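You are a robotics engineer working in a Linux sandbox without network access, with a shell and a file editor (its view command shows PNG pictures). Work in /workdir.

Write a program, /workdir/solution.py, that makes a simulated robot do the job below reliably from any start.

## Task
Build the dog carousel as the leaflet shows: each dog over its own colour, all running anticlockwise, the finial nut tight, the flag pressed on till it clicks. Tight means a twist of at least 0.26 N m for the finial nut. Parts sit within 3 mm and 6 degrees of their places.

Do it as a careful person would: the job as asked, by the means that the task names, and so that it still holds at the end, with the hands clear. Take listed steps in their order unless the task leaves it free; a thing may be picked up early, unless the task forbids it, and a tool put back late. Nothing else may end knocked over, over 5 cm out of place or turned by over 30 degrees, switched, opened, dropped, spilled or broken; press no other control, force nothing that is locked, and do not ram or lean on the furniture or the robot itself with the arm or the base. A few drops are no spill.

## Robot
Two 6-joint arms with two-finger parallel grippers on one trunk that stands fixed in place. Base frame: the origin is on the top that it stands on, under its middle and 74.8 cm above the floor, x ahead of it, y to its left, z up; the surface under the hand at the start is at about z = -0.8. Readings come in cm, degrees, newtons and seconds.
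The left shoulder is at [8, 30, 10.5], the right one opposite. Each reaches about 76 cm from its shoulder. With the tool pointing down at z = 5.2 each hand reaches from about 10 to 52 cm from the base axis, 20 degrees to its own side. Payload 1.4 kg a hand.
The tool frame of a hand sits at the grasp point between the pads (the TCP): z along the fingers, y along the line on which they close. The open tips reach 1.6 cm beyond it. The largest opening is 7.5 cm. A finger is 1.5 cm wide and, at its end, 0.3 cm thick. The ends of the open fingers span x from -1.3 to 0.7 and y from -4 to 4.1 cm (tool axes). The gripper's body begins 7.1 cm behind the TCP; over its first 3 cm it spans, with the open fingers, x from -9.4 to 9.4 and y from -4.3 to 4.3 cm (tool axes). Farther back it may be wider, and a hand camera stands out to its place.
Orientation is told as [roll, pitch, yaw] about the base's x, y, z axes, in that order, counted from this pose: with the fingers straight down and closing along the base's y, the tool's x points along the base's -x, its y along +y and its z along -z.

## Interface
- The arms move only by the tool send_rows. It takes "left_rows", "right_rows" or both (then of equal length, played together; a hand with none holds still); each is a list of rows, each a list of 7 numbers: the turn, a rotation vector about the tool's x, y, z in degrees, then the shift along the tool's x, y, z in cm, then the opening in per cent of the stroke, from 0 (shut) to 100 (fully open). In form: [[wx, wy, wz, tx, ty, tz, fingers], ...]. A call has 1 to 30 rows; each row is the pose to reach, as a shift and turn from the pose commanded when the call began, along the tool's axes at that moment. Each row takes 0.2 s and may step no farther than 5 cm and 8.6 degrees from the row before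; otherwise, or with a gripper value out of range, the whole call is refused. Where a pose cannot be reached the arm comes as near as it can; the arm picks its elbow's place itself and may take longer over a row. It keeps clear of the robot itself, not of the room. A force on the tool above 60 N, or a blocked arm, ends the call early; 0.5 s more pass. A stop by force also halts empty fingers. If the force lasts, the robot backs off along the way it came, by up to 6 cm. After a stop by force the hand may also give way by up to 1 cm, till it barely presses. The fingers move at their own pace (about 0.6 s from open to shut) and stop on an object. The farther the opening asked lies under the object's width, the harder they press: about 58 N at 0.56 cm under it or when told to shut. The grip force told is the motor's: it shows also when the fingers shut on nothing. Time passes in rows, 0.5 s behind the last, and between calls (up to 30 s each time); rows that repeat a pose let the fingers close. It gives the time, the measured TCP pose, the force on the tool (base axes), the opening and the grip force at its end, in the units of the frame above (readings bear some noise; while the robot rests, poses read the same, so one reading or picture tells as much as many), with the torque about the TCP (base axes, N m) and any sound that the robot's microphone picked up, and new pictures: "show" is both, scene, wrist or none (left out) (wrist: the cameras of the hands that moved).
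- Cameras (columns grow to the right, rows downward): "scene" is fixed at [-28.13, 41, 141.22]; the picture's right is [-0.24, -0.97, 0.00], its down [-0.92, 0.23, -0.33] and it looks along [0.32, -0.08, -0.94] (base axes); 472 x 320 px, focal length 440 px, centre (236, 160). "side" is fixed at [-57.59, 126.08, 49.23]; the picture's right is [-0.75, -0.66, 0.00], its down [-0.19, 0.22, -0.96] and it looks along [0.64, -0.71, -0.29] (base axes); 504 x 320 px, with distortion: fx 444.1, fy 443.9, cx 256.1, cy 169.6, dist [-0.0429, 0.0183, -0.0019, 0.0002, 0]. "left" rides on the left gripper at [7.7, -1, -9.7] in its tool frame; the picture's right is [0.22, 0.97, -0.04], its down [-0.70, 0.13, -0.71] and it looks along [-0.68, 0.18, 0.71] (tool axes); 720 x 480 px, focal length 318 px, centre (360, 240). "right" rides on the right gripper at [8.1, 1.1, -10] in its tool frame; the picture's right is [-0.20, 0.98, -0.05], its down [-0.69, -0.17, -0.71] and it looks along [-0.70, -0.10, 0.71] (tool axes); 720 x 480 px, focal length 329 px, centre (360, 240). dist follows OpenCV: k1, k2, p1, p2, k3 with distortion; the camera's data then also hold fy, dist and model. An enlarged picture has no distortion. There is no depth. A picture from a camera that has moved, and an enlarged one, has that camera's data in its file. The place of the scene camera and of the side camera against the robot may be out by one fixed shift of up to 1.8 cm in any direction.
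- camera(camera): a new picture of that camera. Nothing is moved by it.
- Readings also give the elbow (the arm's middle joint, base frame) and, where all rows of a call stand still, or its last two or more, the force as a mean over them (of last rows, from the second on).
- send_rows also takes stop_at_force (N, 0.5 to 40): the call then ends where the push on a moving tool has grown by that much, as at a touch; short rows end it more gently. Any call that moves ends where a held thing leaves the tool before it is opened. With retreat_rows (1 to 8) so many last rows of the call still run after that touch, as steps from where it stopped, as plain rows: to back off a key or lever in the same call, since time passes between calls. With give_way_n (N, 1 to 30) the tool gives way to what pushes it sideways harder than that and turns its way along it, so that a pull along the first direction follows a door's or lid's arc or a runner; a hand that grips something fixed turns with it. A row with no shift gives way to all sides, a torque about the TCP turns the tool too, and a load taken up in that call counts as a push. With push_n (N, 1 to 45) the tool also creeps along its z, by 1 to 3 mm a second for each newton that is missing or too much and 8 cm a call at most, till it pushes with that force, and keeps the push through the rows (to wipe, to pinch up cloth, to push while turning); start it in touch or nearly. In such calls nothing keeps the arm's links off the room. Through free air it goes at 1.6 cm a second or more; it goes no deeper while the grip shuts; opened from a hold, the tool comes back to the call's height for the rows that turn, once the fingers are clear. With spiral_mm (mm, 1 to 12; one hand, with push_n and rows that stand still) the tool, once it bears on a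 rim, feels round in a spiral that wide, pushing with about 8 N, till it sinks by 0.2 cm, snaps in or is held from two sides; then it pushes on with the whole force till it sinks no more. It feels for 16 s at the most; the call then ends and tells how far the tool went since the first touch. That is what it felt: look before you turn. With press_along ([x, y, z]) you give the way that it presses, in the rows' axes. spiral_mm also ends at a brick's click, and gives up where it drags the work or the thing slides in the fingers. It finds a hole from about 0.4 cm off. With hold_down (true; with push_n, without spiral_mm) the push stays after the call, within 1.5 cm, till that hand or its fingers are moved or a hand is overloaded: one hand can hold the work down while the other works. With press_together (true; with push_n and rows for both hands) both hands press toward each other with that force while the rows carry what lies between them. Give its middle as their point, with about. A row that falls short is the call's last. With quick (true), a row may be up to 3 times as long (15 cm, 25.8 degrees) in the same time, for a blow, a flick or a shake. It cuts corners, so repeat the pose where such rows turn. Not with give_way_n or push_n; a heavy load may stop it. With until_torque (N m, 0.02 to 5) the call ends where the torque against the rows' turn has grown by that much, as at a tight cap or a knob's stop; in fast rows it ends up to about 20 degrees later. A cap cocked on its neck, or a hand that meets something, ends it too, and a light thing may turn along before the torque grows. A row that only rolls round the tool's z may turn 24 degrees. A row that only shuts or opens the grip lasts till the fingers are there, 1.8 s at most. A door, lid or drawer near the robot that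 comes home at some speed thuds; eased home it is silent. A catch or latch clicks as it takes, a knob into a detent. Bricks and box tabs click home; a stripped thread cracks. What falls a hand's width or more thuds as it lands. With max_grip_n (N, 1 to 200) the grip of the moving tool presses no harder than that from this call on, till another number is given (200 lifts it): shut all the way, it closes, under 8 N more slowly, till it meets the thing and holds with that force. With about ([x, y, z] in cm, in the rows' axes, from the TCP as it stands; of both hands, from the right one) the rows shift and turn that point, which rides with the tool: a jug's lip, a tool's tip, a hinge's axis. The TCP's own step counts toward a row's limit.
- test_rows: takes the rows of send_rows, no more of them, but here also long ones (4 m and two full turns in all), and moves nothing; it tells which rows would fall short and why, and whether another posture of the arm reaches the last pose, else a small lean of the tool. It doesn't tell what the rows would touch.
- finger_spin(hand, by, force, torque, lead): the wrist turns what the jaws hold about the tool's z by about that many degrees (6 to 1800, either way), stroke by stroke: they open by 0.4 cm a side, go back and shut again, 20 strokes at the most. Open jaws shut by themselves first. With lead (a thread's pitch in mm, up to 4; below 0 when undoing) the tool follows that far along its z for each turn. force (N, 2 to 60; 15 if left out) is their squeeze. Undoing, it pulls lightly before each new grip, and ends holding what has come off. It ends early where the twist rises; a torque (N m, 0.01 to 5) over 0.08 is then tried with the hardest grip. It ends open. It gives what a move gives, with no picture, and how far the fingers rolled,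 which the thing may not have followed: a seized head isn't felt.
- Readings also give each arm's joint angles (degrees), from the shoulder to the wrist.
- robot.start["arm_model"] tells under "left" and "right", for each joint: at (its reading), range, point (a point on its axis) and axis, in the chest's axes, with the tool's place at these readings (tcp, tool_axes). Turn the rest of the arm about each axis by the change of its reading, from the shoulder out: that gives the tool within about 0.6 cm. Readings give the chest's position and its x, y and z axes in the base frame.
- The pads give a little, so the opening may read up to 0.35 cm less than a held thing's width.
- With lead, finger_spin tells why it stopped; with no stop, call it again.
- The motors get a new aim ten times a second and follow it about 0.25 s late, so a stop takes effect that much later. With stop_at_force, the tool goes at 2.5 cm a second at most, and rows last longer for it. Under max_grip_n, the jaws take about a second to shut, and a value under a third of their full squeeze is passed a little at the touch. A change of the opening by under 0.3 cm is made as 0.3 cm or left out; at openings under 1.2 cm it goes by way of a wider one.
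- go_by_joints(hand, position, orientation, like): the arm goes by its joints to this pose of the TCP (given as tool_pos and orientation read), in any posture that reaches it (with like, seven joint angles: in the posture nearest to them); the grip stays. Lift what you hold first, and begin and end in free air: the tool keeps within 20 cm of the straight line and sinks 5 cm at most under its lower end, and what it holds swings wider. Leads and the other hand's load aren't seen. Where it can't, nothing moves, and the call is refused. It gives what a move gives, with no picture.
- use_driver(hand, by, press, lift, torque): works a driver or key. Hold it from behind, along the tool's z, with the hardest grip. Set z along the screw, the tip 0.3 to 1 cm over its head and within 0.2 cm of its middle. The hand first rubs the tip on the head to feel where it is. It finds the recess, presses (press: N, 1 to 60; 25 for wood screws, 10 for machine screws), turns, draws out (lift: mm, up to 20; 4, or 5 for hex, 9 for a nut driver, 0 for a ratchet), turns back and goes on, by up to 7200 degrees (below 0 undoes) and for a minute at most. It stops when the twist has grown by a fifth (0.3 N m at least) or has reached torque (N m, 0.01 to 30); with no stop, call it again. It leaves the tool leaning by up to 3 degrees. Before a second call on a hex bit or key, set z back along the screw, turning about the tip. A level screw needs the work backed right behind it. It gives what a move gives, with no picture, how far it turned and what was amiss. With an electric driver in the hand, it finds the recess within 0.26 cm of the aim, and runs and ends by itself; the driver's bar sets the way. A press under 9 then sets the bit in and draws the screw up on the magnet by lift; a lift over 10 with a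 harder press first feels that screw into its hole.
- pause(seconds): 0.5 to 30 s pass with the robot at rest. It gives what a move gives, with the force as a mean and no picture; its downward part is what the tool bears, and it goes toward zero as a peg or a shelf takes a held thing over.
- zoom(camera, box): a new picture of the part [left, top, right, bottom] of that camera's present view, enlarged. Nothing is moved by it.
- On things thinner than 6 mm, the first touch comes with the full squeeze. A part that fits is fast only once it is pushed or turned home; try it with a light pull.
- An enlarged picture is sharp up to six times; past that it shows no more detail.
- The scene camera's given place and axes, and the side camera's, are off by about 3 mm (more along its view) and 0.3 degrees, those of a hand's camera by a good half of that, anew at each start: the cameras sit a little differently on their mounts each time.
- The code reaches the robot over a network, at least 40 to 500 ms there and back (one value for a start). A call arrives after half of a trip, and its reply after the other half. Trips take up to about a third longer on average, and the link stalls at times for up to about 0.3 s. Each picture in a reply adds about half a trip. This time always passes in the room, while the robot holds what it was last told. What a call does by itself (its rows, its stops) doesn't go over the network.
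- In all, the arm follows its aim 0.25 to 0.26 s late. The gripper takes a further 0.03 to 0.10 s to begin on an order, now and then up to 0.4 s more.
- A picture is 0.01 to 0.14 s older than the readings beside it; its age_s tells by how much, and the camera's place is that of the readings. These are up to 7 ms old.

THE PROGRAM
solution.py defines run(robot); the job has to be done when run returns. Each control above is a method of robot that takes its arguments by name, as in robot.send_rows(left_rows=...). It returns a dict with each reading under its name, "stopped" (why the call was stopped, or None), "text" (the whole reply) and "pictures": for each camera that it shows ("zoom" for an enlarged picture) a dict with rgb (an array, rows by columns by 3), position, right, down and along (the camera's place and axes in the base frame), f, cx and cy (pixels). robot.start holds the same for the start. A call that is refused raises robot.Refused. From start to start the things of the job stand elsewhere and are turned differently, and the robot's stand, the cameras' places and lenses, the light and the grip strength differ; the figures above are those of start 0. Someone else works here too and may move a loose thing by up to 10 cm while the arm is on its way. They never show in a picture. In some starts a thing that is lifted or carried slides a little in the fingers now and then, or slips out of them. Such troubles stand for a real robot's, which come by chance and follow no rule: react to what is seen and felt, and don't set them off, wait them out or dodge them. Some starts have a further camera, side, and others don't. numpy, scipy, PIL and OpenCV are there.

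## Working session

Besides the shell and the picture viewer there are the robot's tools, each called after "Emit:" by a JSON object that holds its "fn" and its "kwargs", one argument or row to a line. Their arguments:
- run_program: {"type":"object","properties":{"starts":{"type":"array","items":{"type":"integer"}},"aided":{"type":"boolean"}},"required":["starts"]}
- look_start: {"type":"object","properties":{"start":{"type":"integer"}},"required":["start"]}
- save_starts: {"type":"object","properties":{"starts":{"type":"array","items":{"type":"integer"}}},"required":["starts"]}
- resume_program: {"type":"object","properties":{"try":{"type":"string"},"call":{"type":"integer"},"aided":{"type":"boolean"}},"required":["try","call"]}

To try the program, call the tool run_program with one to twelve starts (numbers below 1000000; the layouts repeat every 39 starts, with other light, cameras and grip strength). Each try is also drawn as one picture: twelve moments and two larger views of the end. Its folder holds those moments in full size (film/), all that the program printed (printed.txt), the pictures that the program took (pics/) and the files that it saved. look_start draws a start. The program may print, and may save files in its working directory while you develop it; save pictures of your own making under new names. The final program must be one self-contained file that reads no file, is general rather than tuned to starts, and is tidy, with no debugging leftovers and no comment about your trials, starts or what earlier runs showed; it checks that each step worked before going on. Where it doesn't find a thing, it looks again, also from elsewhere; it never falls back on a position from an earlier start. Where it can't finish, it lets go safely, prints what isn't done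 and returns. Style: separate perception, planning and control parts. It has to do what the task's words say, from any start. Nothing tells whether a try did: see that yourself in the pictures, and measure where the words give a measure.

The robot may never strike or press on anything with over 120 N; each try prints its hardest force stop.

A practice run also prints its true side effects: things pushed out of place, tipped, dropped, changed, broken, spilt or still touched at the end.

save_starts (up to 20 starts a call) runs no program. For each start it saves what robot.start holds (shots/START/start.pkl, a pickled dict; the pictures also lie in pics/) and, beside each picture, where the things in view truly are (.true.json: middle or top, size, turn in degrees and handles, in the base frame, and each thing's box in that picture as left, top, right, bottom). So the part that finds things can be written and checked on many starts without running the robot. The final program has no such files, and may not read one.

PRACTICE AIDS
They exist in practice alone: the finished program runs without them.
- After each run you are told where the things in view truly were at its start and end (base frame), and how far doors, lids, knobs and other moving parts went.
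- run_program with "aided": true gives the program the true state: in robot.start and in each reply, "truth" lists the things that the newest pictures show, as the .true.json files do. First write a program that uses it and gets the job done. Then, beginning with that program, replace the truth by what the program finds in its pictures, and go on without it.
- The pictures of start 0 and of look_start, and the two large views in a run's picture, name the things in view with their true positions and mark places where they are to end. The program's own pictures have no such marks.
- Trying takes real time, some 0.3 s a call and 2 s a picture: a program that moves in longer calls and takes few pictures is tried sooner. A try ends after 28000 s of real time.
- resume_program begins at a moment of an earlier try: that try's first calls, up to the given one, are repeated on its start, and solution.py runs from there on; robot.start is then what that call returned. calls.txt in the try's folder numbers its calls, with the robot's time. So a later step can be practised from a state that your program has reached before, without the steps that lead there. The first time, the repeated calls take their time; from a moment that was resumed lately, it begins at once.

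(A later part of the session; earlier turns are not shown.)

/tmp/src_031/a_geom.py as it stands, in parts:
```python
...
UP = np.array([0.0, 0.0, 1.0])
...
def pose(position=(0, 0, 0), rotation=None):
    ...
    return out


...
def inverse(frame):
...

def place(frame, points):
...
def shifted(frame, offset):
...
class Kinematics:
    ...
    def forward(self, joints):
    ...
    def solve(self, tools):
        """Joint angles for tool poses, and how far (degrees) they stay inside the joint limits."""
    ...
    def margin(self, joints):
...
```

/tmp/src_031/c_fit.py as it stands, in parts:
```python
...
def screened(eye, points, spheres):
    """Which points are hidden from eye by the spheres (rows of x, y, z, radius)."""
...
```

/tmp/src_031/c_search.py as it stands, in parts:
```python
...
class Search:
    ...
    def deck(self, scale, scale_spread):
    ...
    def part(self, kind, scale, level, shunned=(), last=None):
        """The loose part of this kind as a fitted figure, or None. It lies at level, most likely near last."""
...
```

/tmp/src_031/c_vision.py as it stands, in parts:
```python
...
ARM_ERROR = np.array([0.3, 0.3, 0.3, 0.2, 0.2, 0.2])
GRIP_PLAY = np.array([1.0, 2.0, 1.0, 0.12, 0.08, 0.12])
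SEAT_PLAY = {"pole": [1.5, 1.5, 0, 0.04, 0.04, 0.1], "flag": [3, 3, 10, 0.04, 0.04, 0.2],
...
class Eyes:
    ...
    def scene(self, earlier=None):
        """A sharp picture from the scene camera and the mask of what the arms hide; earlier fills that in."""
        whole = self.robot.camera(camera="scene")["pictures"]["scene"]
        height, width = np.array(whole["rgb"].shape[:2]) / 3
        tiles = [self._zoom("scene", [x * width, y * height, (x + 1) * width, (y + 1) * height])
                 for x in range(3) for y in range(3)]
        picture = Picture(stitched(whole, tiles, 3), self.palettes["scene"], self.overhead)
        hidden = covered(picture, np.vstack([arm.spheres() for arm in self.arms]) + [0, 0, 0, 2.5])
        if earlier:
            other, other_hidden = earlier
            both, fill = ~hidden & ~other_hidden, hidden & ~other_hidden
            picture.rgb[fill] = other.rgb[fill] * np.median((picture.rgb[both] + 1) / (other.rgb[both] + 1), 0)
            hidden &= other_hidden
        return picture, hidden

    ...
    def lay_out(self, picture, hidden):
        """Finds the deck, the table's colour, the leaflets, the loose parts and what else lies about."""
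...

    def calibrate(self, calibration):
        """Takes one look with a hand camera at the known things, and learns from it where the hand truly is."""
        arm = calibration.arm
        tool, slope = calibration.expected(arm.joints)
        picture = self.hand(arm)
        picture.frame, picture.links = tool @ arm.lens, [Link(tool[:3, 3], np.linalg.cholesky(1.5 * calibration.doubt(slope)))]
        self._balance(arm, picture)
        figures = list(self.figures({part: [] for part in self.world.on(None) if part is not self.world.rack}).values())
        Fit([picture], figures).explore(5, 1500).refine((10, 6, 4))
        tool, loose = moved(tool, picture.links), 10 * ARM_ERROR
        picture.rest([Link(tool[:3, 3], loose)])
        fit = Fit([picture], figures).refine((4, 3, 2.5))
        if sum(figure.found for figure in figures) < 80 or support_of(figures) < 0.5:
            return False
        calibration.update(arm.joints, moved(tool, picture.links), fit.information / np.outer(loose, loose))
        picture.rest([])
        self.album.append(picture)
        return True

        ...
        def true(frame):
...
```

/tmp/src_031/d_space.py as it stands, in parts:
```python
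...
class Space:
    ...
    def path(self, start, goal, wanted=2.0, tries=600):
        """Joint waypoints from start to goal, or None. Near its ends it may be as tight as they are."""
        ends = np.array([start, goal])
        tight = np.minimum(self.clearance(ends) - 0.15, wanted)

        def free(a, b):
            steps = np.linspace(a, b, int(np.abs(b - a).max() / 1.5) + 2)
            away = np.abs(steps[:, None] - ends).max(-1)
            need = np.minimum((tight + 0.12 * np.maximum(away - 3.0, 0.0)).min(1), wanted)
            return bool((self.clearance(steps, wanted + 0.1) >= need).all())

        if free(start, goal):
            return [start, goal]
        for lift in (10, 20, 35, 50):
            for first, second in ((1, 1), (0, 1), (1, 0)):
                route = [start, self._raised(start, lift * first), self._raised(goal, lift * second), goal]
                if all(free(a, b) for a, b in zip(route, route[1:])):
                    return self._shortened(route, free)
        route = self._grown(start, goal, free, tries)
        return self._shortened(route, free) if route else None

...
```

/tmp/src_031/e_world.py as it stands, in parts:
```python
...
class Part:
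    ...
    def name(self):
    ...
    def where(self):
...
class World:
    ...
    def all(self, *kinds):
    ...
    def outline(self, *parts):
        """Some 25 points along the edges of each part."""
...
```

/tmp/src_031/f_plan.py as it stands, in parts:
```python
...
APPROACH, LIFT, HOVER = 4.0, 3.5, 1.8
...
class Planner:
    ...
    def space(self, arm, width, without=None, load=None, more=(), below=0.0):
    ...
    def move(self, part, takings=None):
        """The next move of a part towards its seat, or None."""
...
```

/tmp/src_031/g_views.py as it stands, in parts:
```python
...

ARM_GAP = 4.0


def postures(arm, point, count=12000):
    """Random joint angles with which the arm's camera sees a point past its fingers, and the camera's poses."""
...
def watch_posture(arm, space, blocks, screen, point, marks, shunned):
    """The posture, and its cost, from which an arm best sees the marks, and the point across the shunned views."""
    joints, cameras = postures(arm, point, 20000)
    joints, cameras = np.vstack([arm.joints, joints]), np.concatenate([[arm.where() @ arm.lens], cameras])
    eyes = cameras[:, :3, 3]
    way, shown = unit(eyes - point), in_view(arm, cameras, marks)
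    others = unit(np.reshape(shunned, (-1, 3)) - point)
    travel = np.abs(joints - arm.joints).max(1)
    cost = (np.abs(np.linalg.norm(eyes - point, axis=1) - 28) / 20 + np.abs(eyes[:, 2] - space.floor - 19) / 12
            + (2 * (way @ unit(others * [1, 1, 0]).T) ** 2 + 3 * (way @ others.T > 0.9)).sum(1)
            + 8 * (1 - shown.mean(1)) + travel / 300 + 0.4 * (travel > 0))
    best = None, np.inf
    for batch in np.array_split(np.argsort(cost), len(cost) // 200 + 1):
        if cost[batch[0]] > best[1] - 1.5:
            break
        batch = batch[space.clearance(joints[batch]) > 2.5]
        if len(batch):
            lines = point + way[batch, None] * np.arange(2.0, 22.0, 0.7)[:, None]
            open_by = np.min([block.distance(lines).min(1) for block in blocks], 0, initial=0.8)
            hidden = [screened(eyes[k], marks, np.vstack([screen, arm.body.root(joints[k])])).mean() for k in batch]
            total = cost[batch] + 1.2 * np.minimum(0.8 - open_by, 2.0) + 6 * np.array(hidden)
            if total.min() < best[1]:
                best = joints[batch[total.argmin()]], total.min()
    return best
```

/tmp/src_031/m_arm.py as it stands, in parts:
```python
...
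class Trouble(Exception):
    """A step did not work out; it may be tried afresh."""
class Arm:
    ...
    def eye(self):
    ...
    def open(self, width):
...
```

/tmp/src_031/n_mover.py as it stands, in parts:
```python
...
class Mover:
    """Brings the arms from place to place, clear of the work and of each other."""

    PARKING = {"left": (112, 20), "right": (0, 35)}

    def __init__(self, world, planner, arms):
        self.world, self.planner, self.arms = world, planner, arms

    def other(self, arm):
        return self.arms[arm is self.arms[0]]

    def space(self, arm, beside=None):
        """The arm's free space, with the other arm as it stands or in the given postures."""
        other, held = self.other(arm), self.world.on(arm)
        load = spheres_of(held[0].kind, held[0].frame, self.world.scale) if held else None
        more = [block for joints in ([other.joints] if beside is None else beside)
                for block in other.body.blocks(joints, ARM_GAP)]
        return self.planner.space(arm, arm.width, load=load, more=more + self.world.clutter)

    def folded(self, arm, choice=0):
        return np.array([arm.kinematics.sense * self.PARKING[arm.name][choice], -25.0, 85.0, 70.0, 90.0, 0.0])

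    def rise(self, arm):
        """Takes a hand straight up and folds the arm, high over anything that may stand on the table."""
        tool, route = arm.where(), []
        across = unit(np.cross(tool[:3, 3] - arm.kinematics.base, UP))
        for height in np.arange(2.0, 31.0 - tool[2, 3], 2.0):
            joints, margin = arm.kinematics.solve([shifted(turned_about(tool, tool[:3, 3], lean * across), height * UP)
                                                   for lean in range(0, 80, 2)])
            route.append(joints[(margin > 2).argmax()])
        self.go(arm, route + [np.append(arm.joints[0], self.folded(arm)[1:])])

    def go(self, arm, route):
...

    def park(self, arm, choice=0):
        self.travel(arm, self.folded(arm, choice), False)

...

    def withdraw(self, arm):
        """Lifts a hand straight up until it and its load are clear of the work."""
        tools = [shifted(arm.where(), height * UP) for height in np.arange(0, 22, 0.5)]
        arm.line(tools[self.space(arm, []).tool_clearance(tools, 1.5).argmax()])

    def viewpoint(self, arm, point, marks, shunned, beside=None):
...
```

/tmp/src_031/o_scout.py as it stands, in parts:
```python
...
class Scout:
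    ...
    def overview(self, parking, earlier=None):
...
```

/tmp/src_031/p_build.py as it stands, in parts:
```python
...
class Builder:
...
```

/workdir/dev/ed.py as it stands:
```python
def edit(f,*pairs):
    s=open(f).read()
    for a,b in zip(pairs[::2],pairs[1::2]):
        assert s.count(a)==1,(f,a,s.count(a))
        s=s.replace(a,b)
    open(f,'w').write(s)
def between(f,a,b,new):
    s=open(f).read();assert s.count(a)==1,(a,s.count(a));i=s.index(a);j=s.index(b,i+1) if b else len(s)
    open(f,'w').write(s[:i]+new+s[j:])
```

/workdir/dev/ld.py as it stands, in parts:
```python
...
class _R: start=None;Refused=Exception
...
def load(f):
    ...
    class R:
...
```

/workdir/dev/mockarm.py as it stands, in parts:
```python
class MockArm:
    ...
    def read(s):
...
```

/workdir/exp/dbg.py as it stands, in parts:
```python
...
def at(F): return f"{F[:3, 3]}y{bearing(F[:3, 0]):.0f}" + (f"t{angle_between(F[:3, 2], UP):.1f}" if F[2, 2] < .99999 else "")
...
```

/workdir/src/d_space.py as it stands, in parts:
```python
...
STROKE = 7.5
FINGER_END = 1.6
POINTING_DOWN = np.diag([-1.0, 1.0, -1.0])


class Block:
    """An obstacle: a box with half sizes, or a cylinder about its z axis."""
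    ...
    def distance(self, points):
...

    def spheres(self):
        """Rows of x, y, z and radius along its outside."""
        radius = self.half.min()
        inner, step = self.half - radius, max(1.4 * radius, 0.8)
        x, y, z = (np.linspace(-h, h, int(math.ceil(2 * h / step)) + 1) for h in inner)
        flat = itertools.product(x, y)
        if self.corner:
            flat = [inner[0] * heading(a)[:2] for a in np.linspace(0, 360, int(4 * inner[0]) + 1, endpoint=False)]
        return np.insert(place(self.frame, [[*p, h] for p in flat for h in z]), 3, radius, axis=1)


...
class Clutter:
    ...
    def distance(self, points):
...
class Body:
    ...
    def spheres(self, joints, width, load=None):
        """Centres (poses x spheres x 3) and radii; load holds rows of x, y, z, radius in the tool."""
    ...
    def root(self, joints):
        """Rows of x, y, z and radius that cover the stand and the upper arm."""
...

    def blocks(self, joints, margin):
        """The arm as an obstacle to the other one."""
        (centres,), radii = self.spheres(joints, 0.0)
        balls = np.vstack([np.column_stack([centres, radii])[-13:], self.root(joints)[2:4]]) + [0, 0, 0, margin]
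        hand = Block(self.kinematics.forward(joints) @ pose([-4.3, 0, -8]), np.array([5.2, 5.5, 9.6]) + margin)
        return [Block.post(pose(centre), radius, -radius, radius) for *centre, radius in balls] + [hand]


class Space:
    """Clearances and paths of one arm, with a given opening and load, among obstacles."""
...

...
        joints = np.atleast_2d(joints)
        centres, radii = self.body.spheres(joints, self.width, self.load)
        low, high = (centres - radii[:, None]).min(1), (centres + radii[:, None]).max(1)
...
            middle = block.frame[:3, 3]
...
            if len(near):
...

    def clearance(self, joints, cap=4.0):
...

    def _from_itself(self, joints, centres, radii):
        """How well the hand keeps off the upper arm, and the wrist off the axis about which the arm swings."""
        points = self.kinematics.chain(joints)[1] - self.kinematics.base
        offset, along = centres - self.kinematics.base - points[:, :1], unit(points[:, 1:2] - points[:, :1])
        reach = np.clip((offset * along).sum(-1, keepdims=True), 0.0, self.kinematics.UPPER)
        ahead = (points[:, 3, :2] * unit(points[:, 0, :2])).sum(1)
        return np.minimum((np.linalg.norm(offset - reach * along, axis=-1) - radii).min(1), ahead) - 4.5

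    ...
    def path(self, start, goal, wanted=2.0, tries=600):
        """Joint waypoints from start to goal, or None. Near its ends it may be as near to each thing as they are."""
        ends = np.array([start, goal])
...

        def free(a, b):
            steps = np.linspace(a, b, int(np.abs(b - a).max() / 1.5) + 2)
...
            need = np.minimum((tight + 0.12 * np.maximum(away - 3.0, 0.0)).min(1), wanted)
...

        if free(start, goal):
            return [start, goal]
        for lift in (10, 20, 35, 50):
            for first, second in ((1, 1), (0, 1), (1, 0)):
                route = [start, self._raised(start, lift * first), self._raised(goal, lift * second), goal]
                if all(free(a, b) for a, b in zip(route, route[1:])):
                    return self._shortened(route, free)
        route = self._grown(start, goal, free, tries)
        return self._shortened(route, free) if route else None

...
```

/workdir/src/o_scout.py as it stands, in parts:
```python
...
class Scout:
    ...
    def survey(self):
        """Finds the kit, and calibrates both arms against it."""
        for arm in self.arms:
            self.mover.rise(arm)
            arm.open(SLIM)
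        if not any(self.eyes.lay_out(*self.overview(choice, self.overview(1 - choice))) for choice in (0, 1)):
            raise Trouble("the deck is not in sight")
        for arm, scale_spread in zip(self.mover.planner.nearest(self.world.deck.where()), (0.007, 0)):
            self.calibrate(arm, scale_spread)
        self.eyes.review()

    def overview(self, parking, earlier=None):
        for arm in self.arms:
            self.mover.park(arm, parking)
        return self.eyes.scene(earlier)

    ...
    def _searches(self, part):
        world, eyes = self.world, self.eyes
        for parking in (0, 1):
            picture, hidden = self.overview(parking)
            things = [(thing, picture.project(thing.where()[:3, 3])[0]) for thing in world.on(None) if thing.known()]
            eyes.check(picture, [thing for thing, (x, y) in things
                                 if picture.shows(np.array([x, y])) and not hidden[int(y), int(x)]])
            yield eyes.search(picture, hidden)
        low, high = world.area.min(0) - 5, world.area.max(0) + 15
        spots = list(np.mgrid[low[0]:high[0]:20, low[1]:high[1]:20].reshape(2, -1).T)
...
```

```bash
cd /workdir && export OMP_NUM_THREADS=1 && cp -r src /tmp/src_031 && python3 - <<'E'
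exec(open('dev/ed.py').read())
between('src/d_space.py','    def clearance(self, joints, cap=4.0):','    def _from_itself','''    def gaps(self, joints, cap):
        """For each posture, the distances from the floor, from the arm itself and from each obstacle."""
        joints = np.atleast_2d(joints)
        centres, radii = self.body.spheres(joints, self.width, self.load)
        low, high = (centres - radii[:, None]).min(1), (centres + radii[:, None]).max(1)
        out = np.full((len(joints), len(self.blocks) + 2), cap)
        out[:, 0], out[:, 1] = low[:, 2] - self.floor, self._from_itself(joints, centres[:, :-12], radii[:-12])
        for column, block in enumerate(self.blocks, 2):
            middle = block.frame[:3, 3]
            near = np.flatnonzero((np.maximum(low - middle, middle - high) - block.extent).max(1) < cap)
            if len(near):
                out[near, column] = (block.distance(centres[near]) - radii).min(1)
        return np.minimum(out, cap)

    def clearance(self, joints, cap=4.0):
        return self.gaps(joints, cap).min(1)

''')
edit('src/d_space.py','''Near its ends it may be as tight as they are."""
        ends = np.array([start, goal])
        tight = np.minimum(self.clearance(ends) - 0.15, wanted)
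''','''Near its ends it may be as near to each thing as they are."""
        ends = np.array([start, goal])
        tight = self.gaps(ends, wanted + 0.15) - 0.15
''','''            away = np.abs(steps[:, None] - ends).max(-1)
            need = np.minimum((tight + 0.12 * np.maximum(away - 3.0, 0.0)).min(1), wanted)
            return bool((self.clearance(steps, wanted + 0.1) >= need).all())
''','''            away = np.abs(steps[:, None] - ends).max(-1, keepdims=True)
            need = np.minimum((tight + 0.12 * np.maximum(away - 3.0, 0.0)).min(1), wanted)
            return bool((self.gaps(steps, wanted + 0.1) >= need).all())
''')
E
dev/lg runs/031_start7 'TROUBLE|ADVANCE|plan|watcher' 200 | tail -42; dev/lg runs/031_start12 'TROUBLE|ADVANCE|plan|watcher|>' 220 | tail -22; ls runs/031_start7/k* | tail -14 | xargs -n1 basename | tr '\n' ' '
```

```text
933 plan purple [32.49 -29.39 33.72]y-180t31.5 right w1.2 lean22 q[76. 29. 92. 42. 81. -20.] drop2.7 c2.0 
934 watcher (array([7., 18., 91., 76., 44., 101.]), array([22.15, 5.13, 16.36]))
937 !! TROUBLE the purple dog is not seen over its place
939 == ADVANCE purple held
942 plan purple [32.61 -29.31 33.72]y-179t31.4 right w1.2 lean22 q[76. 29. 92. 42. 81. -20.] drop2.7 c2.1 
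946 watcher (array([6., 17., 92., 76., 43., 100.]), array([21.85, 5.28, 16.4]))
977 == ADVANCE purple deck
977 == ADVANCE ceiling 
977 plan ceiling [48.88 25.48 .4]y0 left w2.9 lean22 q[7. 22. 100. 33. 90. 5.] drop0.7 c0.3 
999 watcher (array([43., -30., 143., 27., 57., 60.]), array([-20.02, -19.99, 2.14]))
1044 == ADVANCE ceiling deck
1044 == ADVANCE roof 
1044 plan roof [44.82 -18.71 .4]y0 right w2.6 lean34 q[14. 12. 115. 23. 89. .] drop0.0 c0.7 
1061 !! TROUBLE the left arm has no free way
1061 watcher None
1063 !! TROUBLE the roof is not seen over its place
1065 == ADVANCE roof held
1072 plan roof [33.08 -29.2 30.72]y-15t19.2 right w2.6 lean33 q[14. 12. 114. 24. 89. .] drop0.0 c0.2 
1075 !! TROUBLE the left arm has no free way
1075 watcher None
1077 !! TROUBLE the roof is not seen over its place
1079 == ADVANCE roof held
1085 plan roof [33.13 -29.28 30.72]y-16t19.6 right w2.6 lean33 q[14. 12. 114. 24. 89. .] drop0.0 c0.2 
1087 !! TROUBLE the left arm has no free way
1087 watcher None
1089 !! TROUBLE the roof is not seen over its place
1091 == ADVANCE roof held
1097 plan roof [33.23 -29.27 30.76]y-15t19.4 right w2.6 lean33 q[14. 12. 114. 24. 89. .] drop0.0 c0.1 
1099 !! TROUBLE the left arm has no free way
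1099 watcher None
1101 !! TROUBLE the roof is not seen over its place
1103 == ADVANCE roof held
1110 plan roof [33.3 -29.26 30.77]y-15t19.6 right w2.6 lean33 q[14. 12. 114. 24. 89. .] drop0.0 c0.2 
1112 !! TROUBLE the left arm has no free way
1112 watcher None
1114 !! TROUBLE the roof is not seen over its place
1116 == ADVANCE roof held
1122 plan roof [33.15 -29.07 30.79]y-15t19.6 right w2.6 lean33 q[14. 12. 114. 24. 89. .] drop0.0 c0.2 
1125 !! TROUBLE the left arm has no free way
1125 watcher None
1127 !! TROUBLE the roof is not seen over its place
1129 == ADVANCE roof held
1075 == ADVANCE nut deck
1075 plan nut [37.61 -.4 17.89]y-15 right w2.6 lean34 q[38. 23. 63. 69. 65. -49.] drop0.0 c1.1 
1081 watcher (array([-5., -34., 136., 42., 44., 12.]), array([-23.47, 22.69, 1.03]))
1447 == ADVANCE flag 
1447 plan flag [15.35 11.97 1.17]y-125t90.0 right w1.5 lean4 q[83. 44. 66. 65. 87. -64.] drop0.0 c1.0 
1451 > send_rows right hand out of reach, approached as far as the arm can: row 10 (row 10: the arm would meet the other arm; short by .6 cm and 1.0 degrees)
1451 !! TROUBLE the right arm was stopped: out of reach
1451 !! TROUBLE the right arm was stopped: out of reach
1453 == ADVANCE flag 
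1453 plan flag [15.35 11.97 1.17]y-125t90.0 right w1.5 lean4 q[83. 44. 66. 65. 87. -64.] drop0.0 c2.5 
1456 > send_rows right hand out of reach, approached as far as the arm can: row 11 (row 11: the arm would meet the other arm; short by .6 cm and 2.0 degrees)
1456 !! TROUBLE the right arm was stopped: out of reach
1456 !! TROUBLE the right arm was stopped: out of reach
1459 == ADVANCE flag 
1459 plan flag [15.35 11.97 1.17]y-125t90.0 right w1.5 lean4 q[83. 44. 66. 65. 87. -64.] drop0.0 c4.0 
1462 > send_rows right hand out of reach, approached as far as the arm can: row 7 (row 7: the arm would meet the other arm; short by .3 cm and 1.0 degrees)
1462 !! TROUBLE the right arm was stopped: out of reach
1462 !! TROUBLE the right arm was stopped: out of reach
1465 == ADVANCE flag 
1465 plan flag [15.35 11.97 1.17]y-125t90.0 left w1.5 lean28 q[69. -33. 153. 36. 105. 32.] drop0.0 c5.4 
1469 !! TROUBLE something has been moved
1471 == ADVANCE flag 
k0920_purple.pk k0931_purple.pk k0939_purple.pk k0977_ceiling.pk k0977_purple.pk k1044_ceiling.pk k1044_roof.pk k1065_roof.pk k1079_roof.pk k1091_roof.pk k1103_roof.pk k1116_roof.pk k1129_end.pk k1129_roof.pk 
```

```bash
cd /workdir && export OMP_NUM_THREADS=1 && grep -n "def gaps" src/d_space.py && cat > /tmp/t1.py <<'E'
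exec(open('/workdir/dev/ld.py').read())
import glob
f=sorted(glob.glob('runs/031_start7/s1061_sight.pk'))[0]
B,a,k=load(f);part,move=a[:2];L,R=B.arms;W=B.world
print('left',L.joints,'right',R.joints,'deck',at(W.deck.where()))
stroke=W.stroke('roof');tool=move.target@inverse(part.frame)
P=R.kinematics.solve([shifted(tool,h*UP) for h in (stroke+HOVER,0)])[0]
L.open=lambda w:None
j,c=B.mover.viewpoint(L,place(move.target,(stroke+.3)*UP),W.outline(part,W.deck),[R.eye()],P)
print('watch',j,c)
S=B.mover.space(L)
print('clear',S.clearance([L.joints,j]))
t=time.time();print(S.path(L.joints,j,2.0,150),time.time()-t)
t=time.time();print(S.path(L.joints,j,1.0),time.time()-t)
g=S.gaps(np.linspace(L.joints,j,15),4.);print(g.min(1),g.argmin(1),len(S.blocks))
E
python3 /tmp/t1.py
```

```text
163:    def gaps(self, joints, cap):
left [-112.01  -25.57   85.1    69.06   90.39   -0.57] right [60.11 26.4  44.86 77.85 85.1  -5.48] deck [27.28 10.88  0.4 ]y-82
watch [ 90.05 -32.31  89.63  81.05  97.69  59.65] 3.971220887940503
clear [3.31 2.38]
None 0.5640561580657959
None 2.0913236141204834
[ 3.31  4.    4.    4.    4.    4.    3.08  1.63  1.88 -1.45 -5.36 -4.4  -3.83 -0.62  2.38] [68  0  0  0  0  0 68 68 68 68 68 68 68 68 68] 68
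```

```bash
cd /workdir && export OMP_NUM_THREADS=1 && python3 - <<'E'
exec(open('dev/ed.py').read())
edit('src/g_views.py','''ARM_GAP = 4.0

''','''FOLDED, STRETCHED = (-25, 85, 70, 90, 0), (20, 38, 80, 90, 0)
PARKINGS = {"left": [(112, FOLDED), (80, STRETCHED), (20, FOLDED), (-60, STRETCHED), (-20, STRETCHED), (-60, FOLDED)],
            "right": [(0, FOLDED), (35, FOLDED), (0, STRETCHED), (55, STRETCHED)]}


def parkings(arm):
    """Postures high over anything that may stand on the table."""
    return np.array([[arm.kinematics.sense * swing, *shape] for swing, shape in PARKINGS[arm.name]])

''','''    best = None, np.inf
    for batch''','''    best, barred = (None, np.inf), []
    for batch''')
between('src/g_views.py','''            if total.min() < best[1]:''',None,'''            for own, posture in zip(np.sort(total), joints[batch[total.argsort()]]):
                if own < best[1] and all(abs(posture[0] - swing) > 20 for swing in barred):
                    if space.path(arm.joints, posture, 1.0, 100):
                        best = posture, own
                    else:
                        barred.append(posture[0])
    return best
''')
edit('src/d_space.py','''FINGER_END = 1.6
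''','''FINGER_END = 1.6
ARM_GAP = 4.0
''','''    def blocks(self, joints, margin):
        """The arm as an obstacle to the other one."""
        (centres,), radii = self.spheres(joints, 0.0)
        balls = np.vstack([np.column_stack([centres, radii])[-13:], self.root(joints)[2:4]]) + [0, 0, 0, margin]
        hand = Block(self.kinematics.forward(joints) @ pose([-4.3, 0, -8]), np.array([5.2, 5.5, 9.6]) + margin)
''','''    def balls(self, joints, width, margin=0.0):
        """The spheres of one posture as rows of x, y, z and radius."""
        (centres,), radii = self.spheres(joints, width)
        return np.column_stack([centres, radii + margin])

    def blocks(self, joints):
        """The arm as an obstacle to the other one."""
        balls = np.vstack([self.balls(joints, 0.0)[-13:], self.root(joints)[2:4]]) + [0, 0, 0, ARM_GAP]
        hand = Block(self.kinematics.forward(joints) @ pose([-4.3, 0, -8]), np.array([5.2, 5.5, 9.6]) + ARM_GAP)
''')
edit('src/m_arm.py','''    def spheres(self):
        centres, radii = self.body.spheres(self.joints, self.width)
        return np.column_stack([centres[0], radii])
''','''    def spheres(self, margin=0.0):
        return self.body.balls(self.joints, self.width, margin)
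''')
edit('src/c_vision.py','np.vstack([arm.spheres() for arm in self.arms]) + [0, 0, 0, 2.5])','np.vstack([arm.spheres(ARM_BLUR) for arm in self.arms]))',
'GRIP_PLAY =','ARM_BLUR = 2.5  # by so much an arm that is not calibrated may hide more than its readings say\nGRIP_PLAY =')
edit('src/n_mover.py','''    PARKING = {"left": (112, 20), "right": (0, 35)}

''','','other.body.blocks(joints, ARM_GAP)]','other.body.blocks(joints)]','''    def folded(self, arm, choice=0):
        return np.array([arm.kinematics.sense * self.PARKING[arm.name][choice], -25.0, 85.0, 70.0, 90.0, 0.0])

''','','and folds the arm, high over anything that may stand on the table.','and folds the arm.','self.folded(arm)[1:])','FOLDED)')
between('src/n_mover.py','    def park(self, arm, choice=0):','    def withdraw','''    def park(self, arm, drawback=lambda joints: 0):
        """Takes an arm to that free parking posture which has the least drawback."""
        space = self.space(arm)
        self.travel(arm, min(parkings(arm), key=lambda joints: (-space.clearance(joints, 1.0)[0], drawback(joints))), False)

    def make_room(self, arm, postures, anyway=False):
        """Parks the other arm if it is in the way of these postures."""
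        other = self.other(arm)

        def hindrance(joints):
            return 2 - Space(arm.body, other.body.blocks(joints), -np.inf, arm.width).gaps(postures, 2.0)[:, 2:].min()

        if anyway or hindrance(other.joints):
            self.park(other, hindrance)

    def travel(self, arm, joints, may_park=True, wanted=2.0):
        if np.abs(joints - arm.joints).max() < 0.05:
            return
        direct = np.linspace(arm.joints, joints, 12)[2:]
        if may_park:
            self.make_room(arm, direct)
        if arm.kinematics.margin(joints) < 0 or self.space(arm).clearance(joints)[0] < -ARM_GAP / 2:
            raise Trouble(f"the {arm.name} arm cannot go there")
        route = self.space(arm).path(arm.joints, joints, wanted, 150)
        if route is None and may_park:
            self.make_room(arm, direct, True)
        route = route or self.space(arm).path(arm.joints, joints, 1.0)
        if route is None:
            raise Trouble(f"the {arm.name} arm has no free way")
        self.go(arm, route[1:])

''')
between('src/o_scout.py','        if not any(self.eyes.lay_out(','        for arm, scale_spread','''        if not any(self.eyes.lay_out(*list(self.overviews())[-1]) for _ in range(2)):
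            raise Trouble("the deck is not in sight")
''')
between('src/o_scout.py','    def overview(self','    def calibrate','''    def overviews(self):
        """Ever fuller pictures from the scene camera: each time the arms move off what they have hidden so far."""
        eye, view = self.eyes.overhead[:3, 3], None
        spots = np.insert(np.mgrid[9:56:2.0, -38:76:2.0].reshape(2, -1).T, 2, self.world.table, axis=1)
        for _ in range(3):
            for arm in self.arms:
                self.mover.park(arm, lambda joints: screened(eye, spots, arm.body.balls(joints, arm.width, ARM_BLUR)).sum())
            view = self.eyes.scene(view)
            yield view
            spots = spots[screened(eye, spots, np.vstack([arm.spheres(ARM_BLUR) for arm in self.arms]))]
            if len(spots) < 3:
                break

''')
edit('src/o_scout.py','''        for parking in (0, 1):
            picture, hidden = self.overview(parking)
''','''        for picture, hidden in self.overviews():
''')
E
cat dev/lib.py | head -30; ls shots | tr '\n' ' '; ls shots/0 shots/0/pics; head -c 600 shots/0/pics/*scene.true.json
```

```text
import glob,sys,os,json
for _f in sorted(glob.glob('/workdir/src/*.py')): exec(compile(open(_f).read(),_f,'exec'))
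exec(open('/workdir/exp/base.py').read().replace('def run(','def xrun('))
np.set_printoptions(precision=2,suppress=True,linewidth=200)
def kind_of(n):
    for k in('deck','foot','column','ceiling','roof','pole','nut','flag')+DOGS:
        if k in n.split(): return k
def truth_figs(tr,kinds=None):
    s=(tr[0]['size'][0]+tr[0]['size'][2])/(15+19.3)
    return [Figure(kind_of(t['name']),pose([*t['centre'][:2],t['foot_top_z'][0]])@spin(t['yaw']),s,fitted=kinds is None or kind_of(t['name']) in kinds) for t in tr]
def reading(r,h='left'):
    return pose(r[h+'_tool_pos'],Rotation.from_euler('xyz',r[h+'_orientation'],degrees=True).as_matrix()@DOWN)
def draw(p,figs,k=1,text=''):
    im=np.clip(p.rgb[...,::-1]*150/p.level,0,255).astype(np.uint8);im=cv2.resize(im,None,fx=k,fy=k,interpolation=cv2.INTER_CUBIC)
    e=Edges(p,figs)
    if len(e.owner):
        u=p.project(e.points())[0];m,st=e.search(u,4)
        for a,b,c in zip(u,m,st):
            cv2.circle(im,tuple(np.round(((a+.5)*k-.5)*16).astype(int)),16,(0,255,0) if abs(b)<1.5 and c>.2 else (0,0,255) if c>.2 else (255,0,255),-1,cv2.LINE_AA,4)
    cv2.putText(im,text,(4,16),0,.55,(0,255,255),1)
    return im
def sheet(ims,n,out='/workdir/v/a.png',W=1900,H=1400):
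    h=max(i.shape[0] for i in ims);w=max(i.shape[1] for i in ims)
    o=[cv2.copyMakeBorder(i,0,h-i.shape[0],0,w-i.shape[1],cv2.BORDER_CONSTANT) for i in ims]
    while len(o)%n:o.append(o[0]*0)
    m=np.vstack([np.hstack(o[j:j+n]) for j in range(0,len(o),n)]);s=min(1,W/m.shape[1],H/m.shape[0])
    cv2.imwrite(out,cv2.resize(m,None,fx=s,fy=s,interpolation=cv2.INTER_AREA))
def rect(ps,F,s,xr,zr,S,y=0,g=.5):
    xx,zz=np.meshgrid(np.arange(xr[0],xr[1],1/S),np.arange(zr[1],zr[0],-1/S))
    im=np.zeros(xx.shape+(3,),np.uint8)
0 1 10 101 109 11 119 12 13 14 15 16 17 18 19 2 20 21 22 24 25 26 27 28 29 3 30 31 32 33 34 35 36 37 38 39 4 41 44 5 50 55 6 62 7 70 8 80 83 89 9 shots/0:
pics
start.pkl

shots/0/pics:
000_left.json
000_left.png
000_left.true.json
000_right.json
000_right.png
000_right.true.json
000_scene.json
000_scene.png
000_scene.true.json
000_side.json
000_side.png
000_side.true.json
{"time_s": 0.0, "things": [{"name": "carousel deck", "centre": [39.6, 40.5, 8.5], "size": [14.4, 14.4, 18.5], "yaw": -150.0, "tilt": 0, "foot_top_z": [-0.8, 17.8], "box": [165, 94, 207, 139]}, {"name": "column foot", "centre": [20.2, 19.9, -0.3], "size": [4.8, 4.8, 1.0], "yaw": -13.0, "tilt": 0, "foot_top_z": [-0.8, 0.2], "box": [251, 149, 265, 163]}, {"name": "carousel column", "centre": [4.9, 50.2, 3.8], "size": [3.3, 3.3, 9.2], "yaw": -80.0, "tilt": 0, "foot_top_z": [-0.8, 8.5], "box": [171, 210, 185, 226]}, {"name": "carousel ceiling", "centre": [41.4, 16.4, 0.8], "size": [14.5, 14.5, 3.1]
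```

```bash
cd /workdir && export OMP_NUM_THREADS=1 && grep -c "def overviews" src/o_scout.py && cat > /tmp/t2.py <<'E'
exec(open('/workdir/dev/ld.py').read())
allp=[]
for s in list(range(23))+[62]+list(range(24,39)):
    st=pickle.load(open(f'shots/{s}/start.pkl','rb'))
    class R: start=st;Refused=Exception
    B=Builder(R);T=json.load(open(f'shots/{s}/pics/000_scene.true.json'))['things']
    P=np.array([t['centre'] for t in T]);allp+=[(s,t['name'],*t['centre']) for t in T]
    seq=[]
    def go(arm,route): arm.joints=np.array(route[-1],float);seq.append(f"{arm.name[0]}{arm.joints[0]*arm.kinematics.sense:.0f}{'FS'[int(arm.joints[1]>0)]}")
    B.mover.go=go
    for A in B.arms: A.joints=np.append(0,FOLDED)*1.;A.width=1.5
    hid=np.ones(len(P),bool);out=[]
    B.eyes.scene=lambda v:None
    try:
      for _ in B.scout.overviews():
        hid&=screened(B.eyes.overhead[:3,3],P,np.vstack([A.spheres(4) for A in B.arms]));out.append(int(hid.sum()));seq.append('|')
    except Trouble as t: seq.append(str(t))
    print(s,B.eyes.overhead[:3,3].round(),out,*seq,[(T[k]['name'].split()[-1],P[k,:2].round().tolist()) for k in np.flatnonzero(hid)][:3])
P=np.array([p[2:] for p in allp]);print(P.min(0),P.max(0),np.percentile(P,[1,99],axis=0))
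E
python3 /tmp/t2.py
```

```text
1
0 [-28.  41. 141.] [5, 1, 0] l-20S | l80S r0S | l-60S r0F | []
1 [  2.  43. 115.] [2, 1, 0] l112F | l80S | l-60S | []
2 [ 13. -11.  95.] [0, 0, 0] l80S | l-60S r0S | l20F r55S | []
3 [  4.  14. 116.] [2, 0, 0] l80S | l-60S | l112F r35F | []
4 [  1.  -9. 103.] [0, 0, 0] l80S | l-60S r0S | l20F r55S | []
5 [  6. -11.  99.] [0, 0, 0] l80S | l-60S r0S | l20F r55S | []
6 [ 5. -8. 94.] [0, 0, 0] l80S | l-60S r0S | l20F r55S | []
7 [12. -6. 98.] [0, 0, 0] l80S | l-60S r0S | l20F r55S | []
8 [  9.  -4. 105.] [0, 0, 0] l80S | l-60S r0S | l20F r55S | []
9 [ 28.   2. 110.] [0, 0, 0] l80S | l112F r55S | r0F | []
10 [ 13. -20. 100.] [0, 0, 0] l80S | l-60S r0S | l20F r55S | []
11 [11. 16. 95.] [0, 0] l80S | l-60S | []
12 [ 6. -3. 96.] [0, 0, 0] l80S | l-60S r0S | l20F r55S | []
13 [  3.  66. 114.] [0, 0, 0] l112F | l80S | l20F | []
14 [ 16. -10.  97.] [0, 0, 0] l80S | l-60S r0S | l20F r55S | []
15 [ -2.  -7. 132.] [0, 0, 0] l80S | l-60S r0S | l112F r55S | []
16 [  4.   9. 107.] [1, 1, 1] l80S | l-60S | l112F r35F | [('dog', [16.0, 40.0])]
17 [ 40.  -0. 105.] [0, 0, 0] l112F | r55S | r0F | []
18 [ 19.  52. 110.] [0, 0] l112F | l80S | []
19 [ -0.   8. 104.] [0, 0, 0] l80S | l-60S r0S | l112F r0F | []
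20 [ 10.  -9. 103.] [0, 0, 0] l80S | l-60S r0S | l20F r55S | []
21 [ 49.  31. 119.] [0] l112F | []
22 [-17.  16. 135.] [1, 0, 0] l80S | l-60S r0S | l112F r35F | []
62 [ -0. -10. 109.] [1, 0, 0] l80S | l-60S r0S | l20F r55S | []
24 [ 10.   6. 104.] [0, 0, 0] l80S | l-60S | l112F | []
25 [ 52.  21. 114.] [0] l112F | []
26 [  5.   0. 105.] [0, 0, 0] l80S | l-60S r0S | l112F r55S | []
27 [  3. -11.  96.] [1, 1, 1] l80S | l-60S r0S | l20F r55S | [('dog', [18.0, -31.0])]
28 [ 59.  21. 148.] [0, 0] l112F | r55S | []
29 [-14.   9. 106.] [2, 1, 1] l80S | l-60S r0S | l112F r35F | [('foot', [16.0, 36.0])]
30 [ 11.  14. 110.] [1, 0, 0] l112F | l80S | l-60S | []
31 [14. -8. 97.] [0, 0, 0] l80S | l-60S r0S | l20F r55S | []
32 [ 10.   8. 105.] [0, 0, 0] l80S | l-60S | l112F | []
33 [  4.   7. 110.] [1, 0, 0] l80S | l-60S | l112F | []
34 [-18.  16. 144.] [6, 0, 0] l80S | l-60S r0S | l112F r35F | []
35 [  5.   7. 108.] [1, 0, 0] l80S | l-60S | l112F r35F | []
36 [  4.  57. 114.] [1, 0, 0] l112F | l80S | l-60S | []
37 [ 22.  -4. 104.] [0, 0, 0] l80S | l112F r55S | l20F r0F | []
38 [  0. -33. 129.] [0, 0, 0] l80S r0S | l-60S r0F | l20F r55S | []
[ -3.5 -30.6  -0.5] [65.7 81.   9.5] [[  5.29 -22.88  -0.3 ]
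 [ 53.88  73.25   9.  ]]
```

```bash
cd /workdir && export OMP_NUM_THREADS=1 && sed -n 150,216p src/b_shapes.py && sed -n 140,200p src/c_fit.py; dev/lg runs/031_start2 'TROUBLE|ADVANCE|plan' 200 | tail -5;  dev/lg runs/031_start13 'TROUBLE|ADVANCE|plan|>' 240 | tail -6; ls runs/031_start2/k* runs/031_start13/k* | grep -E 'flag|nut' | tr '\n' ' ' | cut -c1-900
```

```text
                 (BEAD_RADIUS, BEAD_BOTTOM + 0.3, "gold"), (BEAD_RADIUS, BEAD_TOP, "gold"),
                 (POLE_RADIUS, BEAD_TOP, "white")] + banded(POLE_RADIUS, bands, ("gold", "white"))
        + [(POLE_RADIUS, POLE_LENGTH - 0.25, "white"), (0.2, POLE_LENGTH, "white"), (0, POLE_LENGTH)],
        "ceiling": [(0, 0, "pink"), (CEILING_RADIUS, 0, "pink"), (CEILING_RADIUS, CEILING_TOP, "pink"),
                    (KNOB_RADIUS, CEILING_TOP, "gold"), (KNOB_RADIUS, KNOB_TOP, "gilt"), (BORE, KNOB_TOP, "dark"),
                    (0, KNOB_TOP)],
        "roof": [(0, 0, "stripes"), (ROOF_RADIUS, 0, "stripes"), (ROOF_RADIUS, 0.15, "stripes"),
                 (HUB_RADIUS, HUB_BOTTOM, "gold"), (HUB_RADIUS, HUB_TOP, "gilt"), (BORE, HUB_TOP, "dark"),
                 (0, HUB_TOP)],
        "nut": [(0, 0, "gold"), (NUT_RADIUS, 0, "gold"), (NUT_RADIUS, NUT_SIDE, "gilt"),
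                (PEG_RADIUS, NUT_SHOULDER, "gold"), (PEG_RADIUS, NUT_TOP - 0.15, "gold"), (0.18, NUT_TOP, "gold"),
                (0, NUT_TOP)],
        "flag": [(0, 0, "blue"), (CAP_RADIUS, 0, "blue"), (CAP_RADIUS, CAP_HEIGHT, "blue"),
                 (STAFF_RADIUS, CAP_HEIGHT, "gold"), (STAFF_RADIUS, FLAG_TOP, "gold"), (0, FLAG_TOP)],
    }
    origin = np.zeros(3)
    shapes = {kind: [(Lathe(profile), origin)] for kind, profile in bodies.items()}
    shapes["deck"] += shapes.pop("mast")
    shapes["flag"].append((Plate(PENNANT, 0.02, "blue"), origin))
    long, wide = RACK_HALF
    shapes["rack"] = [(Plate([(-long, 0), (long, 0), (long, RACK_TOP), (-long, RACK_TOP)], wide, "wood"), origin)]
    hole = Plate([(x * DOG_HOLE, DOG_BACK + z) for x, z in ((-1, -0.04), (1, -0.04), (1, 0.03), (-1, 0.03))],
                 DOG_HOLE, "dark")
    for k, colour in enumerate(DOGS):
        spot = Lathe([(SPOT, 0.01, colour), (SOCKET, 0.01, "dark"), (0, 0.01)])
        shapes["deck"].append((spot, RING * heading(60 * k) + DECK_TOP * UP))
        shapes[colour] = [(Plate(DOG_OUTLINE, DOG_HALF, colour), origin), (hole, origin)]
    return shapes


SHAPES = make_shapes()
MAIN_PAINT = {"foot": "gold", "column": "teal", "pole": "white", "ceiling": "pink", "roof": "red", "nut": "gold",
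              "flag": "blue", **{colour: colour for colour in DOGS}}
RACK_HOLES = np.array([[x * RACK_PITCH, y * RACK_PITCH, POLE_SEAT] for x in (-1, 0, 1) for y in (-0.5, 0.5)])


@functools.cache
def outline_points(kind, step=0.5):
    return np.vstack([surface.edges(1e3 * UP, step)[0] + offset for surface, offset in SHAPES[kind]])


def middle_of(kind):
    return UP * 0.4 * FLAG_TOP if kind == "flag" else SHAPES[kind][0][0].middle


@functools.cache
def rests(kind):
    """The poses in which a part can lie, its middle over the origin; the usual ones come first."""
    upright = (0, 0, -1)
    downs = {"column": [upright, (1, 0, 0)], "pole": [(1, 0, 0.033)], "nut": [upright, (1, 0, 0), (0.76, 0, 0.65)],
             "flag": [(0.34, 0.94, 0), (0.34, -0.94, 0), upright],
             **dict.fromkeys(DOGS, [upright, (0, 1, 0), (0, -1, 0), (-0.087, 0, 1)])}
    out = []
    for down in unit(downs.get(kind, [upright])):
        axis = np.cross(down, -UP)
        frame = pose(rotation=turn(unit(axis) * angle_between(down, -UP))) @ pose(-middle_of(kind))
        out.append(shifted(frame, -UP * place(frame, outline_points(kind, 0.1))[:, 2].min()))
    return out


def scaled(frame, scale):
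    return pose(frame[:3, 3] * scale, frame[:3, :3])


def is_round(kind, frame):
    """Whether a part looks the same however it is turned on the table."""
    return kind not in DOGS + ("flag", "deck", "rack") and abs(frame[2, 2]) > 0.95

    def value(self):
        return self.spread @ self.state

    def motion(self):
        v = self.value()
        return shifted(turned_about(np.eye(4), self.pivot, v[:3]), v[3:6])

    def effect(self, points):
        """Derivative of the points' places by the state."""
        arm = points - self.pivot - self.value()[3:6]
        return (np.cross(np.radians(self.spread[:3].T), arm[:, None]).transpose(0, 2, 1) + self.spread[3:6]
                + arm[:, :, None] * self.spread[6])


def moved(frame, links):
    for link in reversed(links):
        frame = link.motion() @ frame
    return frame


class Figure:
    """A part as it is expected in pictures. One that is not fitted only hides what lies behind it."""

    def __init__(self, kind, frame, scale, links=(), fitted=True):
        self.kind, self.frame, self.scale, self.links, self.fitted = kind, frame, scale, list(links), fitted
        self.expected = self.found = self.merit = 0

    def now(self):
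        return moved(self.frame, self.links)

    def size(self):
        return self.scale * (1 + sum(link.value()[6] for link in self.links))

    def support(self):
        """The share of its expected edges that the last fit found."""
        return self.found / max(self.expected, 8)

    def surfaces(self, eye):
        frame, size = self.now(), self.size()
        local = place(inverse(frame), eye) / size
        return [(surface, offset, local - offset, frame, size) for surface, offset in SHAPES[self.kind]]


def cast(figures, eye, rays):
    """Depth, paint and figure index of what each ray meets first."""
    depth, paint, owner = np.full(len(rays), np.inf), np.full(len(rays), NOTHING), np.full(len(rays), -1)
    directions = unit(rays)
    for index, figure in enumerate(figures):
        for surface, offset, local, frame, size in figure.surfaces(eye):
            middle = place(frame, (surface.middle + offset) * size) - eye
            near = np.flatnonzero(middle @ middle - (directions @ middle) ** 2 < (surface.bound * size) ** 2)
            if len(near):
                t, colour = surface.hit(local, rays[near] @ frame[:3, :3] / size)
                closer = t < depth[near]
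                depth[near[closer]], paint[near[closer]], owner[near[closer]] = t[closer], colour[closer], index
    return depth, paint, owner


class Edges:
    """The visible borders between different paints that the figures should show in a picture."""
1449 !! TROUBLE the hands have no way to handle the flag
1451 == ADVANCE flag 
1457 plan flag [14.84 30.81 1.22]y103t90.0 None
1457 !! TROUBLE the hands have no way to handle the flag
1459 !! TROUBLE the flag could not be mounted
1121 !! TROUBLE the left arm was stopped
1123 == ADVANCE nut 
1123 plan nut [13.01 40.01 .4]y0 left w2.8 lean28 q[-32. -27. 151. 63. 114. 103.] drop0.0 c3.4 
1136 > send_rows left hand out of reach, approached as far as the arm can: row 1 (row 1: the arm would meet the robot's body; short by .4 cm and 1.0 degrees)
1137 !! TROUBLE the left arm was stopped
1139 !! TROUBLE the nut could not be mounted
runs/031_start13/k0988_nut.pk runs/031_start13/k1001_nut.pk runs/031_start13/k1013_nut.pk runs/031_start13/k1025_nut.pk runs/031_start13/k1037_nut.pk runs/031_start13/k1049_nut.pk runs/031_start13/k1061_nut.pk runs/031_start13/k1073_nut.pk runs/031_start13/k1085_nut.pk runs/031_start13/k1098_nut.pk runs/031_start13/k1111_nut.pk runs/031_start13/k1123_nut.pk runs/031_start2/k0973_nut.pk runs/031_start2/k1023_nut.pk runs/031_start2/k1368_flag.pk runs/031_start2/k1370_flag.pk runs/031_start2/k1379_flag.pk runs/031_start2/k1387_flag.pk runs/031_start2/k1395_flag.pk runs/031_start2/k1403_flag.pk runs/031_start2/k1411_flag.pk runs/031_start2/k1419_flag.pk runs/031_start2/k1427_flag.pk runs/031_start2/k1435_flag.pk runs/031_start2/k1443_flag.pk runs/031_start2/k1451_flag.pk 
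```

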